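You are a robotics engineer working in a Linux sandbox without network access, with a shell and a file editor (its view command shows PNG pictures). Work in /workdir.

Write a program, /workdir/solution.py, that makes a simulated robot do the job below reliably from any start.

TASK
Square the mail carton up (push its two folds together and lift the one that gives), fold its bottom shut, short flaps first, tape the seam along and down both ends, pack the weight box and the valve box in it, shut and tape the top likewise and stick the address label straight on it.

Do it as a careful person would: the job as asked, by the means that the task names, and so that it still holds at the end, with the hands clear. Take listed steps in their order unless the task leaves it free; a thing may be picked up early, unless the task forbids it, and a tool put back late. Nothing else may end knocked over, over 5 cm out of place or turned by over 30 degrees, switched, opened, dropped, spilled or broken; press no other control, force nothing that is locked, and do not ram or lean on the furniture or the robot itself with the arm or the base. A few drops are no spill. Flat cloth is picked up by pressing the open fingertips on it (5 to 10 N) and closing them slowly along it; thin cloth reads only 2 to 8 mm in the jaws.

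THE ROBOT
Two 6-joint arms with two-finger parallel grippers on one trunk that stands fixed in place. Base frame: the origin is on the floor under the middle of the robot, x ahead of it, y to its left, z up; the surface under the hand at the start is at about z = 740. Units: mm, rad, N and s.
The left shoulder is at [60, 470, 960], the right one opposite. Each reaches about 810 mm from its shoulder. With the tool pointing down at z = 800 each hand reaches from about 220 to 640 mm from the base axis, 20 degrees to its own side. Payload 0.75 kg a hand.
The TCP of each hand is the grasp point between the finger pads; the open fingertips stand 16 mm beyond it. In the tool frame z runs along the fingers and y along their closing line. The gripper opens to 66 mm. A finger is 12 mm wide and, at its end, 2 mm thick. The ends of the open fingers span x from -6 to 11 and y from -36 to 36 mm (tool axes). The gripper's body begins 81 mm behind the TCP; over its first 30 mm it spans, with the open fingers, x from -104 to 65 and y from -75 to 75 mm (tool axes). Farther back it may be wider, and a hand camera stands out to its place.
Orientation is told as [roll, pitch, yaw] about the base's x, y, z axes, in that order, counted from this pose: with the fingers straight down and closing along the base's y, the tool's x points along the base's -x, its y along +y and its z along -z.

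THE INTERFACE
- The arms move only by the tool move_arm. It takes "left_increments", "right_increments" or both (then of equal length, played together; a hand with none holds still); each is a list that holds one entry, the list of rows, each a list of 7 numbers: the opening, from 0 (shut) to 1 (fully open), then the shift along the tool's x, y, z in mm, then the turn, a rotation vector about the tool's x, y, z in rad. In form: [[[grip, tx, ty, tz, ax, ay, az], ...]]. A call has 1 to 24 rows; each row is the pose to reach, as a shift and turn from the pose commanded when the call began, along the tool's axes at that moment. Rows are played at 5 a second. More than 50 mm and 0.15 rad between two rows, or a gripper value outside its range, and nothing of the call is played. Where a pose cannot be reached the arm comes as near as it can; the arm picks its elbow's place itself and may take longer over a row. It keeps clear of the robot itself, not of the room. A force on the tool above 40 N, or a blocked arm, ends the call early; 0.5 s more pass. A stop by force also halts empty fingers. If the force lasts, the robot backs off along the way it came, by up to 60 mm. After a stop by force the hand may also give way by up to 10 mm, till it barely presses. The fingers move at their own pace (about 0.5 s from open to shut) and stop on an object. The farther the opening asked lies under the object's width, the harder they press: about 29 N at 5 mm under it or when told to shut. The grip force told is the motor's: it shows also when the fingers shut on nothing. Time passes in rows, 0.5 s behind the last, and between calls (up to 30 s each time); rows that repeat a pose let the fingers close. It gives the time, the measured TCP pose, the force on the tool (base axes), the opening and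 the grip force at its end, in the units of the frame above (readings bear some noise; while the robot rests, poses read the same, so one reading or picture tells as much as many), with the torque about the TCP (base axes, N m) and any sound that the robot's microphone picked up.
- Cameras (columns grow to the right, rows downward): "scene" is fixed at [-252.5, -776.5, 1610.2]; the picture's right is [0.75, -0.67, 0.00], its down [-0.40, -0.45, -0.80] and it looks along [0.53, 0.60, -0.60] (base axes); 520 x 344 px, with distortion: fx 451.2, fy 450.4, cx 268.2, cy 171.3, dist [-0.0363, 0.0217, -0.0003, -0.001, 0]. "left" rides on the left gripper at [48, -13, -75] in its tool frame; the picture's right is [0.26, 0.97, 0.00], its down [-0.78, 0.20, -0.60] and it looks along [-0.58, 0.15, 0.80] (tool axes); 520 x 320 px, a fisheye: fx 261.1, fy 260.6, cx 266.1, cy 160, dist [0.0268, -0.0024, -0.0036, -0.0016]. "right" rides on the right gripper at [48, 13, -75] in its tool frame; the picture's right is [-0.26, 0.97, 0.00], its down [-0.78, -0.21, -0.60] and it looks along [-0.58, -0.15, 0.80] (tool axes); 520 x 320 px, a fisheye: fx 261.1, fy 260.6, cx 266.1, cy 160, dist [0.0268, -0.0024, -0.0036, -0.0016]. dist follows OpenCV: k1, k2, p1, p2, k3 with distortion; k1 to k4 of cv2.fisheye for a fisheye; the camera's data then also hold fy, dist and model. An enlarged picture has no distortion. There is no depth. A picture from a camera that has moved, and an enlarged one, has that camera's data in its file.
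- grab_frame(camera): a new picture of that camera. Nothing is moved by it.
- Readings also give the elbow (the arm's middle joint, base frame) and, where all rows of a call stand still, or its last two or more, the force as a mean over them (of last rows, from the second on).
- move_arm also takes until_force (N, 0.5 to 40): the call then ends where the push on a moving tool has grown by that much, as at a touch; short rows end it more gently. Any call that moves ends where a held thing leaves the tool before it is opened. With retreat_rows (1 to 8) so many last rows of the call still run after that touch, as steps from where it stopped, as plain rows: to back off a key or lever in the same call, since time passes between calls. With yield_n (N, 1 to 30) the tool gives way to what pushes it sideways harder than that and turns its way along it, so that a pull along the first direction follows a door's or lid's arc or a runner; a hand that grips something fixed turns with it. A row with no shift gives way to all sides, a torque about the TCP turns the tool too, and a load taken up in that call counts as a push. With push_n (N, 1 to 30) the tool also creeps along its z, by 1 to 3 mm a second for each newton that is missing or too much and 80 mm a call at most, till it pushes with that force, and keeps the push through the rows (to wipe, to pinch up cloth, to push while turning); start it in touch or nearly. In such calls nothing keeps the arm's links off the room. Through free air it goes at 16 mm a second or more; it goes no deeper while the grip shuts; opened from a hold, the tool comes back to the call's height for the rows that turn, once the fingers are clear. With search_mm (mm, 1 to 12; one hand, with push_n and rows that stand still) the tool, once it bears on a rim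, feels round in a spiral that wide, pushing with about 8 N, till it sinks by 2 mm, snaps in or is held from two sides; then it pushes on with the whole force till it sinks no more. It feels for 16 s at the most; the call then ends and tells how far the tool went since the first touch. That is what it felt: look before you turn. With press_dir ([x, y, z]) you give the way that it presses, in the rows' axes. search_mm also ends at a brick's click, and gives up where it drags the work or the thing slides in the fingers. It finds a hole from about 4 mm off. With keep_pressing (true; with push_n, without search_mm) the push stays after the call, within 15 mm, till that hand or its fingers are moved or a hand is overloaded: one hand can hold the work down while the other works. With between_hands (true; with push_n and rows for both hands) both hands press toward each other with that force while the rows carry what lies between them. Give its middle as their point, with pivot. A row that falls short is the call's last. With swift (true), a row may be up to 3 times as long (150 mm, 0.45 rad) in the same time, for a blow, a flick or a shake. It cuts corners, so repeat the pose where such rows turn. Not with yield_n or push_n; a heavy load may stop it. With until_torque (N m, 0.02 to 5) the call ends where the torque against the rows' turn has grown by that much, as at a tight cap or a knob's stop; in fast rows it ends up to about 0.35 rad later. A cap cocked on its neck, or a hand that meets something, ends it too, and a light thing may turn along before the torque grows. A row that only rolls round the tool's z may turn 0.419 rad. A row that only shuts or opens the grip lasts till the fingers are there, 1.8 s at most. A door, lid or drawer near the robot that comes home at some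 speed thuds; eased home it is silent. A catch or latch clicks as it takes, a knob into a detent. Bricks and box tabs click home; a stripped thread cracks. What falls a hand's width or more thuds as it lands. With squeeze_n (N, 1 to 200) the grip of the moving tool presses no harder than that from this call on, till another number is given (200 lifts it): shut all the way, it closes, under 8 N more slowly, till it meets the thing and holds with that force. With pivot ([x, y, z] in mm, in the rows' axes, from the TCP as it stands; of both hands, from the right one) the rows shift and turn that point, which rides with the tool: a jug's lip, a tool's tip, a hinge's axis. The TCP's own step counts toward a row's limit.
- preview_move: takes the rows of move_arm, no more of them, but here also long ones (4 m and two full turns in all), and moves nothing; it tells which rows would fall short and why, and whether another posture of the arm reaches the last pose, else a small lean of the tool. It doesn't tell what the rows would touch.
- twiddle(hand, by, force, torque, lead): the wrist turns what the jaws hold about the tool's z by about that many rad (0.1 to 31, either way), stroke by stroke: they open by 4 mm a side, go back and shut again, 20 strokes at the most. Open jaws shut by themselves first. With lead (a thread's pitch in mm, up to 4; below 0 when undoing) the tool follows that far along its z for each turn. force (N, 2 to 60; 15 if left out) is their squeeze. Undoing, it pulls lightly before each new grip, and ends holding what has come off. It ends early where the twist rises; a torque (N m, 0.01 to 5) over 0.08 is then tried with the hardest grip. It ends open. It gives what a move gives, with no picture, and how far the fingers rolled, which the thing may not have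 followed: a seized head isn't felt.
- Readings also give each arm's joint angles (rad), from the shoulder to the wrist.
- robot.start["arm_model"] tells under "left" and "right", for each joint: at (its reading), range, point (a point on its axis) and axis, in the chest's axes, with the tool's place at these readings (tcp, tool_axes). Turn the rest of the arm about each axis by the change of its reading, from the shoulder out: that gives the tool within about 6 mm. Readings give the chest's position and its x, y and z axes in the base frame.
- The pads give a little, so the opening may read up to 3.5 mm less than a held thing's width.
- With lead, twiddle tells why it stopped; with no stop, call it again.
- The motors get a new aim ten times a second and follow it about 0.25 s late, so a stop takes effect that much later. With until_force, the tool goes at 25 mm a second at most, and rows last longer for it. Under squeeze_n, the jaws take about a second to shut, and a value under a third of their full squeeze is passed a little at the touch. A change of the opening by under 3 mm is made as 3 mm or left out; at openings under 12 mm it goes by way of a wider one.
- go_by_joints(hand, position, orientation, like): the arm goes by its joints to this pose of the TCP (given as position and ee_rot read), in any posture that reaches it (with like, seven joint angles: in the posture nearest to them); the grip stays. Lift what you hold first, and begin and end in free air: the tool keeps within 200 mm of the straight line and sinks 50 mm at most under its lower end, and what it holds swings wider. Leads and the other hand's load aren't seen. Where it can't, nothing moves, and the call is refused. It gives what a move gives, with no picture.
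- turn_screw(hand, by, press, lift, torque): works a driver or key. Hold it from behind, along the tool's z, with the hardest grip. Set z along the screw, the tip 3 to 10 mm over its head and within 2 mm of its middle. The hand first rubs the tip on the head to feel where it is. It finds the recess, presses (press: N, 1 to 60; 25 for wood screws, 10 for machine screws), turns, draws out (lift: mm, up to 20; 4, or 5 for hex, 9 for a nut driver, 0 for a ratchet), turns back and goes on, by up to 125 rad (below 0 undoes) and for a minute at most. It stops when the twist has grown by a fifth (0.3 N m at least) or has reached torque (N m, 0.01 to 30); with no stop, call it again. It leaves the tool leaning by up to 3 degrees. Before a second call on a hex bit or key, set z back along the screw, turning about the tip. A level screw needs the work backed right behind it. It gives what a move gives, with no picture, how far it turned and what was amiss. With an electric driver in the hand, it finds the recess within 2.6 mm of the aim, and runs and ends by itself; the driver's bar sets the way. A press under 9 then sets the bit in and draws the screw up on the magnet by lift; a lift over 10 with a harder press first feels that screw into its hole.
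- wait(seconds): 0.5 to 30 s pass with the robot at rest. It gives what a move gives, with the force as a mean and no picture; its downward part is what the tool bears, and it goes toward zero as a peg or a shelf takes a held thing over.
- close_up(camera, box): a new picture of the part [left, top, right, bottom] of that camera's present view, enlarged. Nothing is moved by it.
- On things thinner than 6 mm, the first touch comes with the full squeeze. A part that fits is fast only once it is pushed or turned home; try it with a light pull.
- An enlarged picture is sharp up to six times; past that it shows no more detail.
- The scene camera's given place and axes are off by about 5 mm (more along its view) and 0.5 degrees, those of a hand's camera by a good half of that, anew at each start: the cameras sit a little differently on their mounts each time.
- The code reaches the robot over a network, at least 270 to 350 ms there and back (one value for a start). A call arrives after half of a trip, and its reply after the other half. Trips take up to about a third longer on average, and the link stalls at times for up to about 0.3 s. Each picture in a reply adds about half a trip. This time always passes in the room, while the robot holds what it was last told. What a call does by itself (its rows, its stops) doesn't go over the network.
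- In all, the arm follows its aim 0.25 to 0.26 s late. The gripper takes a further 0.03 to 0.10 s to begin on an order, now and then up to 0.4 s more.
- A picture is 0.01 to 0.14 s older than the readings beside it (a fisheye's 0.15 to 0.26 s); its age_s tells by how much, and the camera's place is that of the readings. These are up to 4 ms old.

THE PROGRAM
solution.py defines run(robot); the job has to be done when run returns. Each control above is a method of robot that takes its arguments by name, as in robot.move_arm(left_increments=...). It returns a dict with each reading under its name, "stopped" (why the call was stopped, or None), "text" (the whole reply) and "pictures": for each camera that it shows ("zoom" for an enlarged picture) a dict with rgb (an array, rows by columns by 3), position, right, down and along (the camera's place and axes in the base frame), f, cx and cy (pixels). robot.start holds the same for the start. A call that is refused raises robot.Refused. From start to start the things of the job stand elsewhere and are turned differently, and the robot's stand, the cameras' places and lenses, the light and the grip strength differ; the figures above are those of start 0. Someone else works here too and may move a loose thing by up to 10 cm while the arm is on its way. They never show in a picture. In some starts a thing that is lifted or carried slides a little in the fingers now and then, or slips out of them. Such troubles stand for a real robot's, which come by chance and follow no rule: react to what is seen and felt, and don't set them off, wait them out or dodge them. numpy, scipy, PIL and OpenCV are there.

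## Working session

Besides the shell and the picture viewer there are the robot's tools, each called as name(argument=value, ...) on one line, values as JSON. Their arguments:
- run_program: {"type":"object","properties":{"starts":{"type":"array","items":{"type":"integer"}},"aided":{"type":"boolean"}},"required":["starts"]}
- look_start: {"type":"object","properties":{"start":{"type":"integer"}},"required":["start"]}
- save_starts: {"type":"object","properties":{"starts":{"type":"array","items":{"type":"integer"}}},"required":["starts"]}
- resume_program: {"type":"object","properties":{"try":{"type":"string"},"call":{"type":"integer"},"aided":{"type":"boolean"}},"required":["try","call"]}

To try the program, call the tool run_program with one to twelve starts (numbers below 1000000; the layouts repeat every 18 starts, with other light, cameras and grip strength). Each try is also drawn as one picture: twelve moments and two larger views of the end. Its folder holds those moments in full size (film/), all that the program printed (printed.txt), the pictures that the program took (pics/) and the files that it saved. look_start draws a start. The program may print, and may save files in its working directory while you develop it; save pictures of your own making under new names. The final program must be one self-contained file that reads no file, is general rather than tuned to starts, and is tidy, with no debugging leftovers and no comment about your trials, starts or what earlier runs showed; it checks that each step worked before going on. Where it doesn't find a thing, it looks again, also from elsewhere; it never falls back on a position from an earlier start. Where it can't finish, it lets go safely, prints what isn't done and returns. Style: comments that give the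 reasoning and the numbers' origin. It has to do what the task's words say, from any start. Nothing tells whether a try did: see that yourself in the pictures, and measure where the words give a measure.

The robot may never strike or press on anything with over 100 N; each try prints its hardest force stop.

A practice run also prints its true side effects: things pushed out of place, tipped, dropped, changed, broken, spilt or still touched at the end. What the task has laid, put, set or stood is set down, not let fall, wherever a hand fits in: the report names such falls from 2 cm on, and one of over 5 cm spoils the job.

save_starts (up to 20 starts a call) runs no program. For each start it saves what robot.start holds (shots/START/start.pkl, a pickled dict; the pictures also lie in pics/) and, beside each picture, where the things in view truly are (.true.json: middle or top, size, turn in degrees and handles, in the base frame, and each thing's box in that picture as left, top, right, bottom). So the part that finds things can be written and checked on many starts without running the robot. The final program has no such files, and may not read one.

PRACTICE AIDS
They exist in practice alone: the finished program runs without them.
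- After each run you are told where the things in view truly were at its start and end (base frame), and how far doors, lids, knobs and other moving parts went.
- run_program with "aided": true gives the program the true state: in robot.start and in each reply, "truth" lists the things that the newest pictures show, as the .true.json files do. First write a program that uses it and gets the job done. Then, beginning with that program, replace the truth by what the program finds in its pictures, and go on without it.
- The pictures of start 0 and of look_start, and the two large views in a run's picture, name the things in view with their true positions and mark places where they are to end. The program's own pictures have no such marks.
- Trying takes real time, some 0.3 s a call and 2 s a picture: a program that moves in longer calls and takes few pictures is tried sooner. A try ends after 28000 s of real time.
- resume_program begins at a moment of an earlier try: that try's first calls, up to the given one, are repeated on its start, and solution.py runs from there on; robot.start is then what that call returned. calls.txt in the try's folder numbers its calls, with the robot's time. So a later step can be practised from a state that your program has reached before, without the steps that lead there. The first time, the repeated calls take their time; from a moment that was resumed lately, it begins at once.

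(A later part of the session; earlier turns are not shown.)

```bash
cd /workdir && wc -l src/*.py
```

```text
   337 src/1_core.py
   294 src/2_see.py
   122 src/3_things.py
   380 src/4_paths.py
   150 src/5_plan.py
   145 src/6_look.py
   534 src/7_job.py
    81 src/dev.py
    14 src/exp.py
    46 src/hook.py
  2103 total
```

```bash
cd /workdir && cat src/7_job.py
```

```text
# ---------------------------------------------------------------------------- the job

# Only along a narrow band does the left arm reach the flaps and the right one the far end wall.
BAND = vec(405, -205, np.radians(27))
STATIONS = [vec(x, y, np.radians(yaw)) for x, y, yaw in product(range(370, 451, 10), range(-235, -140, 7),
                                                                range(16, 35, 3))]
SQUEEZE = 14      # N on a box, which is light card


def apart(a, b):
    return np.linalg.norm(a[:2] - b[:2]) + 200 * abs(a[2] - b[2])


def only(path, *legs):
    return {leg: path[leg] for leg in legs}


class Job(Looker):
    def __init__(self, robot):
        super().__init__(robot)
        self.home = None          # where the tape gun was first taken from
        self.packed = []

    def follow(self, path, *legs, **options):
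        for leg in legs:
            self.move(path[leg], **options)

    def arrived(self, within, what, *names):
        for name in names or SIDE:
            check(np.linalg.norm(self.arms[name].p - self.arms[name].aim.p) < within, what)

    def rest(self, *names):
        for name in names or SIDE:
            self.travel(name, REST[name], 1)

    def lies_free(self, body, *but):
        """The room round a thing put down as `body`; it may not reach over the table's edge."""
        points = cloud(body)
        return min(self.clearance(points, self.obstacles(*but)), on_plan(self.table, points).min() + AMPLE)

    # ------------------------------------------------------------------------ the boxes

    def take_box(self, name, hand_name, plan):
        """Takes a box by the first legs of the path plan(x), and gives that path."""
        arm, path = self.arms[hand_name], plan(self.x[name])
        self.approach(path)
        self.follow(path, 'near')
        self.settle(hand_name)
        path = plan(self.glance(name, hand_name))
        self.mark(hand_name)
        self.follow(path, 'near', 'grip', step=6)
        self.arrived(9, f'a finger landed on the {name}', hand_name)
        self.move({hand_name: arm.aim._replace(grip=0)}, hold=6, squeeze_n=SQUEEZE)
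        self.loads[hand_name] = (cloud(self.things.pop(name)) - arm.p) @ arm.R
        self.follow(path, 'lift', step=6)
        self.holds(name, hand_name)
        return path

    def holds(self, name, hand_name):
        check(abs(self.arms[hand_name].gap - BOXES[name][1][1] + 2) < 5, f'the {name} is not in the hand')

    def set_down(self, name, hand_name, path):
        self.holds(name, hand_name)
        self.follow(path, 'down', step=4)
        self.trail = {}
        del self.loads[hand_name]
        self.move({hand_name: self.arms[hand_name].aim._replace(grip=1)}, hold=2)
        self.follow(path, 'off')

    def route(self, name, goals, cost):
        """The best way for the left hand to take a box to one of the goals: plan(x), goal and room."""
        x, obstacles = self.x[name], self.obstacles(name)

        def way(grasp, floor=-np.inf):
            room = self.judge([only(carrying(name, x, x, grasp), 'above', 'grip')], obstacles, floor)
            aim = box_aim(name, x, grasp._replace(lean=0), TABLE, 0)
            load = (cloud(box(name, x)) - aim.p) @ aim.R
            # A box that is held off its middle hangs down, so it can only be drawn along the table.
            ways = product(goals, (0, -40, 50, 100, 150), (10, 55, 100) if abs(grasp.shift) < 20 else (10,))
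            return best(ways, lambda w, floor: self.judge([carrying(name, x, w[0], grasp, *w[1:])], obstacles, floor, load),
                        lambda w: cost(w[0]) + abs(w[1]) / 60 + w[2] / 12, floor, min(room, 12))

        grasps = [Grasp(*g) for g in product((0, 15, -15, 30, -30, 45, -45), (0.15, 0.4, -0.15, -0.4), (0, np.pi),
                                             (0, 0.25, -0.25, 0.45, -0.45))]
        grasp, room = best(grasps, lambda grasp, floor: way(grasp, floor)[1],
                           lambda g: 0.1 * abs(g.shift) + 5 * abs(g.pitch - 0.15) + 16 * abs(g.lean), ample=12)
        goal, back, up = way(grasp)[0]
        return partial(carrying, name, goal=goal, grasp=grasp, back=back, up=up), goal, room

    def carry(self, name, plan, goal, room):
        check(room > -5, f'there is no way to take the {name}')
        path = self.take_box(name, 'left', plan)
        self.follow(path, 'carry', step=14, twist=0.08)
        self.set_down(name, 'left', path)
        self.place(name, goal)

    def clear_boxes(self):
        """The boxes lie where the left hand has to work, so they are put beyond the feeder."""
        left = max(self.x['label'][1] + 110, 200)
        places = [vec(x, left + y, yaw) for x, y, yaw in product((300, 365, 430), range(20, 250, 45), (0, np.pi / 2))]
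        while waiting := [name for name in BOXES if self.x[name][1] < left]:
            routes = {}
            for name in waiting:
                if self.tries:
                    self.look(name, 'left')
                free = [p for p in places if self.lies_free(box(name, p), name) >= AMPLE
                        and distance(cloud(box(name, p)), self.obstacles(name)) > 55]
                # The first box goes farthest, which leaves the way open for the second.
                routes[name] = self.route(name, free, lambda p: (abs(p[0] - 340) + p[1] * (3 - 2 * len(waiting))) / 40)
            name = max(waiting, key=lambda name: min(routes[name][2], 8) - self.x[name][0] / 100)
            self.carry(name, *routes[name])

    def pack(self, name):
        """The left hand cannot reach down into the carton, so it hands each box on by way of the table."""
        carton = Place(self.x['carton'], UPRIGHT)
        base = TABLE + CARD + sum(BOXES[other][1][2] for other in self.packed)

        def plan(x):
            return packing(name, x, carton, base)

        def room(x, floor=-np.inf):
            return self.judge([only(plan(x), 'above', 'grip', 'lift')], self.obstacles(name), floor)

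        self.rest('right')
        if room(self.look(name, 'left')) < 3:
            places = [vec(x, y, yaw) for x, y, yaw in product(range(270, 400, 15), range(0, 100, 15), (0, 0.5, 1))]
            rooms = {tuple(p): min(room(p, 0), self.lies_free(box(name, p), name)) for p in places}
            places = sorted(places, key=lambda p: -rooms[tuple(p)])[:20]
            self.carry(name, *self.route(name, places, lambda p: -rooms[tuple(p)]))
        self.rest('left')
        carton = Place(self.look('carton', 'right', stay=('left',)), UPRIGHT)
        path = self.take_box(name, 'right', plan)
        self.follow(path, 'carry')
        self.holds(name, 'right')
        self.settle('right')
        self.follow(path, 'lower', step=12)
        self.settle('right')
        self.set_down(name, 'right', path)
        self.packed.append(name)

    # ------------------------------------------------------------------------ moving the carton

    def work(self, stage, x):
        """The paths that a stage of the job takes with the carton at x."""
        carton = Place(x, UPRIGHT if 'top' in stage else BOTTOM_UP)
        hold = turning(x, x, (int('top' in stage),) * 2)
        if 'short' in stage:
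            return [hold, folding_short(carton)] + [spreading(carton)] * ('top' in stage)
        if 'seal' in stage:
            return [hold, taping(carton, GUN_HELD, 6), folding_long(carton, -25 * ('top' in stage))]
        return [hold]

    def station(self, stage, getting_there, obstacles):
        """Where the stage has the most room."""
        def room(x, floor):
            ends = np.array([Place(x, 0).at(0, y, 0) for y in (-LONG, LONG)])
            value = min(AMPLE, on_plan(self.table, ends).min() - 10)
            return min(value, self.judge(self.work(stage, x) + [getting_there(x)], obstacles, floor)
                       if value > floor else value)

        return best(STATIONS, room, lambda x: apart(x, BAND) / 30)

    def handle(self, plan, goal, height):
        """Moves the carton between both hands along the path plan(x), to stand at the goal."""
        x = self.x['carton']
        path = plan(x)
        room = self.room_for([path], solid(standing(np.r_[goal, np.zeros(4)], height), goal[2]))
        if room(self.things['tape gun'], -np.inf) < min(6, self.judge([path], None)):
            self.take_gun()
            self.lay_gun(self.gun_place(room))
        self.approach(path)
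        self.follow(path, 'near')
        self.settle(*SIDE)
        path = plan(self.glance('carton', *SIDE))
        self.mark(*SIDE)
        self.follow(path, 'near', 'press', step=5)
        for leg, step in (('lift', 8), ('turn', 16), ('down', 6)):
            span = np.linalg.norm(self.left.point() - self.right.point())
            check(abs(span - 2 * END) < 9, 'the carton is not between the hands')
            self.follow(path, leg, step=step)
        self.trail = {}
        folds = x[4:] if height == self.height else np.zeros(3)
        self.height = height
        self.place('carton', np.r_[goal, 0, folds])
        self.follow(path, 'off', step=10)

    def bring(self, stage):
        """Looks at the carton and, if the stage is short of room there, shifts it to a better place."""
        x, obstacles = self.look('carton', *SIDE), self.obstacles('carton', 'tape gun')
        room = self.judge(self.work(stage, x), obstacles)
        if room < 10:
            turned = (int(self.height == UPRIGHT),) * 2
            goal, better = self.station(stage, lambda goal: only(turning(x, goal, turned), 'turn'), obstacles)
            if better > room + 4:
                self.handle(lambda x: turning(x, goal, turned), goal, self.height)
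                x = self.look('carton', *SIDE)
        return Place(x, self.height)

    def squaring_room(self, x, shift, lean, obstacles, floor):
        """The room to square the carton up at x and to take it between the hands afterwards."""
        after = vec(*Place(x, 0).at(0, -shift, 0)[:2], x[2], np.pi / 2)
        paths = [squaring(x, shift, lean), only(standing_up(after, after), 'above', 'near', 'lift')]
        room = min(self.clearance(cloud(solid(lying(pose), x[2])), obstacles) for pose in (x, after))
        return min(room, self.judge(paths, obstacles, floor)) if room > floor else room

    def lay_out(self):
        """Drags the flat carton, if need be, to where both hands have room at its folds."""
        x = self.look('carton', *SIDE) if self.tries else self.x['carton']
        fixed, bulk = self.obstacles('carton', 'tape gun'), self.things['tape gun']

        def room(option, floor, obstacles=fixed):
            goal, shift, lean, near = option
            ends = np.array([Place(goal, 0).at(0, y, 0) for y in (140, -310)])
            value = min(on_plan(self.table, ends).min() - 30, self.squaring_room(goal, shift, lean, obstacles, floor))
            if goal is not x and value > floor:
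                passing = self.clearance(cloud(solid(flat((x + goal) / 2), (x + goal)[2] / 2)), obstacles)
                value = min(value, passing + 6, self.judge([dragging(x, goal, near)], obstacles, floor - 10) + 10)
            if obstacles is fixed and value > max(floor, 10):     # the gun can be set aside, at a price
                value = min(value, max(10, room(option, 10, bulk)))
            return value

        goals = [vec(*p, x[3]) for p in product(range(350, 460, 25), range(-200, 0, 22), np.arange(-1, 4) * 0.12)]
        options = [*product([x], (20, 60, 100), (0.3, 0.4), [0]), *product(goals, (20, 60), (0.3, 0.4), (0, 70, 105))]
        option, free = best(options, room, lambda o: (o[0] is not x) * 5 + o[3] / 100 + 20 * o[2] + apart(o[0], x) / 60)
        goal, shift, lean, near = option
        if room(option, 0, bulk) < min(8, free - 2):
            self.take_gun()
            self.lay_gun(self.gun_place(lambda bulk, floor: room(option, floor, bulk)))
        if goal is not x:
            path = dragging(x, goal, near)
            self.approach(path)
            self.follow(path, 'near')
            self.settle(*SIDE)
            path = dragging(self.glance('carton', *SIDE), goal, near)
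            self.follow(path, 'near', 'press', 'drag', step=8, twist=0.03)
            self.place('carton', goal)
            self.follow(path, 'off')
            x = self.look('carton', *SIDE)
            check(self.squaring_room(x, shift, lean, self.obstacles('carton'), 0) > 3, 'the carton did not slide along')

    def square_up(self):
        x = self.look('carton', *SIDE) if self.tries else self.x['carton']
        if x[3] > 1.48:
            return
        obstacles = self.obstacles('carton')
        option = best(product(range(0, 121, 20), (0.3, 0.4, 0.5)),
                      lambda o, floor: self.squaring_room(x, *o, obstacles, floor),
                      lambda o: abs(o[0] - 60) / 40 + 20 * o[1])[0]
        path = squaring(x, *option)
        self.approach(path)
        self.follow(path, 'near')
        self.settle(*SIDE)
        x = self.glance('carton', *SIDE)
        # The right fingertip finds the notch only within 2 mm of the right height.
        path = squaring(x, *option, (10, 8, 12, 6.5, 13.5)[self.tries])
        self.mark(*SIDE)
        self.follow(path, 'near', 'low', step=5)
        self.settle('right', within=1)
        self.follow(path, 'back up', 'press', step=4)
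        for leg, angle in (('lift', 23), ('open', 90)):
            self.follow(path, leg, step=7)
            span = np.linalg.norm(np.subtract(*[self.arms[name].point(FOLD_TIPS[name]) for name in SIDE]))
            a = max(np.radians(angle), x[3])
            check(abs(span - np.hypot(237 + 167 * np.cos(a), 167 * np.sin(a))) < 7 + angle / 9, 'the fold did not give')
        self.trail = {}
        self.place('carton', (*Place(x, 0).at(0, -option[0], 0)[:2], x[2], np.pi / 2))
        self.follow(path, 'pin', step=3)
        self.follow(path, 'leave')
        self.rest('left')
        self.follow(path, 'over', step=10)
        for _ in range(2):        # the creases creep: held this long, they spring back by 44 degrees
            self.wait(24)
        self.follow(path, 'back', 'off', step=10)
        check(self.look('carton', *SIDE)[3] > 1.45, 'the carton did not stay square')

    def stand_up(self):
        x = self.look('carton', *SIDE) if self.tries else self.x['carton']
        goal = self.station('bottom short', lambda goal: only(standing_up(x, goal), 'turn', 'off'),
                            self.obstacles('carton', 'tape gun'))[0]
        self.handle(lambda x: standing_up(x, goal), goal, BOTTOM_UP)

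    def turn_over(self):
        x = self.look('carton', *SIDE)
        goal = self.station('top short', lambda goal: only(turning(x, goal, (0, 1)), 'turn'),
                            self.obstacles('carton', 'tape gun'))[0]
        self.handle(lambda x: turning(x, goal, (0, 1)), goal, UPRIGHT)

    # ------------------------------------------------------------------------ the flaps

    def fold(self, path, what):
        self.approach(path)
        self.follow(path, 'near')
        self.settle(*SIDE)
        self.mark(*SIDE)
        self.follow(path, 'fold', step=7)
        self.arrived(14, f'the {what} flaps did not fold')
        self.trail = {}

    def fold_short(self, end):
        path = folding_short(self.bring(end + ' short'))
        self.fold(path, 'short')
        self.wait(12)             # after this long they spring back no less
        self.follow(path, 'back', 'off', step=12)
        self.place('carton', np.r_[self.x['carton'][:4], 1.6, self.x['carton'][5:]])

    def spread(self):
        path = spreading(self.bring('top short'))
        self.fold(path, 'long')
        self.wait(4)
        self.follow(path, 'off', step=12)
        self.place('carton', np.r_[self.x['carton'][:5], -0.5, -0.5])
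        check(self.look('carton', *SIDE)[5:].max() < -0.25, 'the long flaps did not stay open')

    # ------------------------------------------------------------------------ the tape

    def take_gun(self):
        x = self.look('tape gun', 'right')
        path = gun_lifting(x)
        self.approach(path)
        self.follow(path, 'near')
        self.settle('right')
        x = self.glance('tape gun', 'right')
        self.home = x if self.home is None else self.home
        path = gun_lifting(x)
        self.mark('right')
        self.follow(path, 'near', 'grip', step=6)
        self.arrived(9, 'a finger landed on the tape gun', 'right')
        self.move({'right': self.right.aim._replace(grip=0)}, hold=6, squeeze_n=SQUEEZE)
        self.holds_gun()
        self.follow(path, 'lift', step=8, twist=0.06)
        self.move({'right': self.right.aim}, hold=4, squeeze_n=200)
        self.holds_gun()
        self.trail = {}
        del self.things['tape gun']
        self.loads['right'] = cloud(moved(GUN_BULK, *gun_in_hand(GUN_HELD)))

    def holds_gun(self):
        check(17 < self.right.gap < 30, 'the tape gun is not in the hand')

    def lay_gun(self, x):
        """Its nose meets the table first, and it pivots back in the jaws as the hand comes upright."""
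        path = gun_lifting(x)
        down = {'down': {'right': path['lift']['right'][::-1] + [path['grip']['right'][0]._replace(grip=0)]}}
        self.approach(down)
        self.follow(down, 'down', step=8, twist=0.06)
        del self.loads['right']
        self.right.tip = TIP
        self.place('tape gun', x)
        self.follow(path, 'grip', hold=3)
        self.follow(path, 'above', step=15)

    def gun_place(self, room_beside):
        """The place nearest to the gun's own that leaves room; room_beside(shape, floor) tells how much."""
        def room(x, floor):
            bulk = gun(x, GUN_BULK)
            value = min(self.lies_free(bulk, 'tape gun') - 6, self.judge([gun_lifting(x)], self.obstacles('tape gun'), floor))
            return min(value, room_beside(bulk, floor)) if value > floor else value

        places = [self.home + (x, y, 0) for x, y in product(range(-100, 61, 20), range(-240, 21, 20))]
        return best(places, room, lambda x: np.linalg.norm(x - self.home) / 25)[0]

    def room_for(self, paths, body):
        """How much room a shape leaves for the paths and for a body."""
        return lambda bulk, floor: min(distance(cloud(bulk), body) - 6, self.judge(paths, bulk, floor))

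    def gun_held(self):
        """How the gun sits in the jaws, from the red of its handle and hub."""
        def model(x):
            origin, axes = gun_in_hand(x)
            return [moved(GUN_RED, self.right.point(origin), self.right.R @ axes)]

        views = [self.view(name) for name in SIDE] + [self.close_up(model(GUN_HELD)[0].middle[1], 130)]
        found = fit(views, model, GUN_HELD, vec(0.15, 12, 1, 6), gates=(24, 16, 10, 6, 4, 3, 3))
        check(found.points > 40 and found.wrong < 0.2, 'the tape gun is not to be seen in the hand')
        return found.x

    def tape(self):
        """Runs the gun over the carton. The tape rips off the roll every 20 mm, and snaps at a gap."""
        carton, force = Place(self.x['carton'], self.height), 6 + min(self.tries, 2)
        self.approach(taping(carton, GUN_HELD, force), 'right')
        self.settle('right')
        held = self.gun_held()
        origin, axes = gun_in_hand(held)
        self.right.tip = origin + axes @ ROLLER
        path = taping(carton, held, force)
        self.follow(path, 'near')
        self.settle('right')
        sounds = []
        for legs in (('touch', 'up'), ('corner', 'start', 'pin', 'along'), ('over', 'press', 'down')):
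            self.heard = []
            for leg in legs:
                for name, aims in path[leg].items():
                    for aim in aims:      # a reply names three sounds at most
                        self.move({name: aim}, step=12 if name == 'left' else 5)
            sounds.append(self.heard)
        self.follow(path, 'cut', step=8)
        self.follow(path, 'off')
        return all(heard.count('rip') >= n for heard, n in zip(sounds, (3, 12, 3))) and 'snap' not in sounds[1]

    def seal(self, end):
        """Folds the long flaps, which the left hand then holds shut, and tapes the seam."""
        carton = self.bring(end + ' seal')
        path = folding_long(carton, min(90, np.degrees(self.x['carton'][5:].min())) - 3)
        self.fold(path, 'long')
        self.follow(path, 'apart', 'span', 'off', step=8)
        self.place('carton', np.r_[self.x['carton'][:4], (np.pi / 2,) * 3])
        self.look('carton', 'right', stay=('left',))
        self.take_gun()
        taped = self.tape()
        later = self.work('top seal', self.x['carton']) if end == 'bottom' else []
        self.lay_gun(self.gun_place(self.room_for(later[:1], self.things['carton'])))
        check(taped, 'the tape did not take all along')

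    def return_gun(self):
        if np.linalg.norm(self.x['tape gun'][:2] - self.home[:2]) > 25:
            bulk, x = gun(self.home, GUN_BULK), self.look('carton', *SIDE)

            def room(goal, floor):
                body = solid(self.model('carton')(np.r_[goal, x[3:]]), goal[2])
                value = min(AMPLE, distance(cloud(bulk), body) - 10)
                for path, obstacles in ((gun_lifting(self.home), body), (turning(x, goal, (1, 1)), self.obstacles('carton'))):
                    value = min(value, self.judge([path], obstacles, floor)) if value > floor else value
                return value

            if room(x[:3], 0) < 5:
                goal = best(STATIONS, room)[0]
                self.handle(lambda x: turning(x, goal, (1, 1)), goal, UPRIGHT)
                self.rest('left')
            self.take_gun()
            self.lay_gun(self.home)
        x = self.look('tape gun', 'right')
        check(np.linalg.norm(x[:2] - self.home[:2]) < 40 and abs(x[2] - self.home[2]) < 0.4, 'the gun is out of place')

    # ------------------------------------------------------------------------ the label

    def stick_label(self):
        carton = Place(self.look('carton', *SIDE), UPRIGHT)
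        self.rest('right')
        x = self.look('label', 'left')

        def room(option, floor):
            value = self.judge([peeling(x, option[1])], self.obstacles('label'), floor)
            return min(value, self.judge([labelling(carton, *option)], self.obstacles('carton'), floor))

        across, skew = best(product((-42, 42), np.arange(-6, 7) * 0.1), room, lambda o: 15 * abs(o[1]))[0]
        path = peeling(x, skew)
        self.approach(path)
        self.follow(path, 'near', step=15)
        self.settle('left')
        self.follow(path, 'grip', step=5)
        self.move({'left': self.left.aim._replace(grip=0)}, hold=4, squeeze_n=200)
        self.follow(path, 'peel', step=8)
        path = labelling(carton, across, skew)
        self.approach(path, 'left')
        self.settle('left')
        self.outlook('right', self.left.point(), 260)
        self.view('right'); self.view('left'); self.close_up(self.left.point(), 120)
        self.follow(path, 'lay', step=5)
        self.approach(path, 'right')
        self.follow(path, 'press', step=10)
        self.follow(path, 'half', step=6)
        self.follow(path, 'open', hold=2)
        self.follow(path, 'out', 'wipe', step=7)
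        self.follow(path, 'off')
        self.look('carton', *SIDE)

    # ------------------------------------------------------------------------ the whole

    def steps(self):
        return [('find the things', self.survey),
                ('put the boxes aside', self.clear_boxes),
                ('lay the carton out', self.lay_out),
                ('square the carton up', self.square_up),
                ('stand it on end', self.stand_up),
                ('fold the short bottom flaps', partial(self.fold_short, 'bottom')),
                ('shut and tape the bottom', partial(self.seal, 'bottom')),
                ('turn it upright', self.turn_over),
                ('spread the top flaps', self.spread),
                *[('pack the ' + name, partial(self.pack, name)) for name in BOXES],
                ('fold the short top flaps', partial(self.fold_short, 'top')),
                ('shut and tape the top', partial(self.seal, 'top')),
                ('stick the label on', self.stick_label),
                ('put the tape gun back', self.return_gun),
                ('take the hands away', self.rest)]

    def back_out(self, name):
        """Takes a hand back along its fingers, and up, until it is clear."""
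        arm = self.arms[name]
        aims = [Aim(arm.p + far * unit(up * UP - arm.R[:, 2]), arm.R, arm.grip)
                for far, up in product((10, 50, 110, 190), (0.4, 1.5))]
        obstacles, load = self.obstacles(), self.loads.get(name)
        aim, room = best(aims, lambda aim, floor: self.rehearse(name, [aim], obstacles, load, floor)[0],
                         lambda aim: np.linalg.norm(aim.p - arm.p) / 30)
        self.move({name: aim}, step=12)

    def recover(self):
        """Puts down what is held and brings both hands to rest, as far as each part of that goes."""
        with suppress(Trouble):
            self.retrace()
        for name in ('right', 'left'):
            if 'tape gun' in self.things or name == 'left':
                self.loads.pop(name, None)
            with suppress(Trouble):
                self.back_out(name)
        if 'right' in self.loads:
            with suppress(Trouble):
                self.lay_gun(self.x['tape gun'])
        for name in self.x:
            if name not in self.packed:
                self.place(name, self.x[name])
        with suppress(Trouble):
            self.rest()

    def attempt(self, step):
        for self.tries in range(5):
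            try:
                return step()
            except (Trouble, self.robot.Refused) as trouble:
                last = trouble
                print(f'Trouble: {trouble}.')
                self.recover()
        raise last


def run(robot):
    job = Job(robot)
    steps = job.steps()
    for done, (_, step) in enumerate(steps):
        try:
            job.attempt(step)
        except (Trouble, robot.Refused):
            print('Not done:', ', '.join(name for name, _ in steps[done:]) + '.')
            return
```

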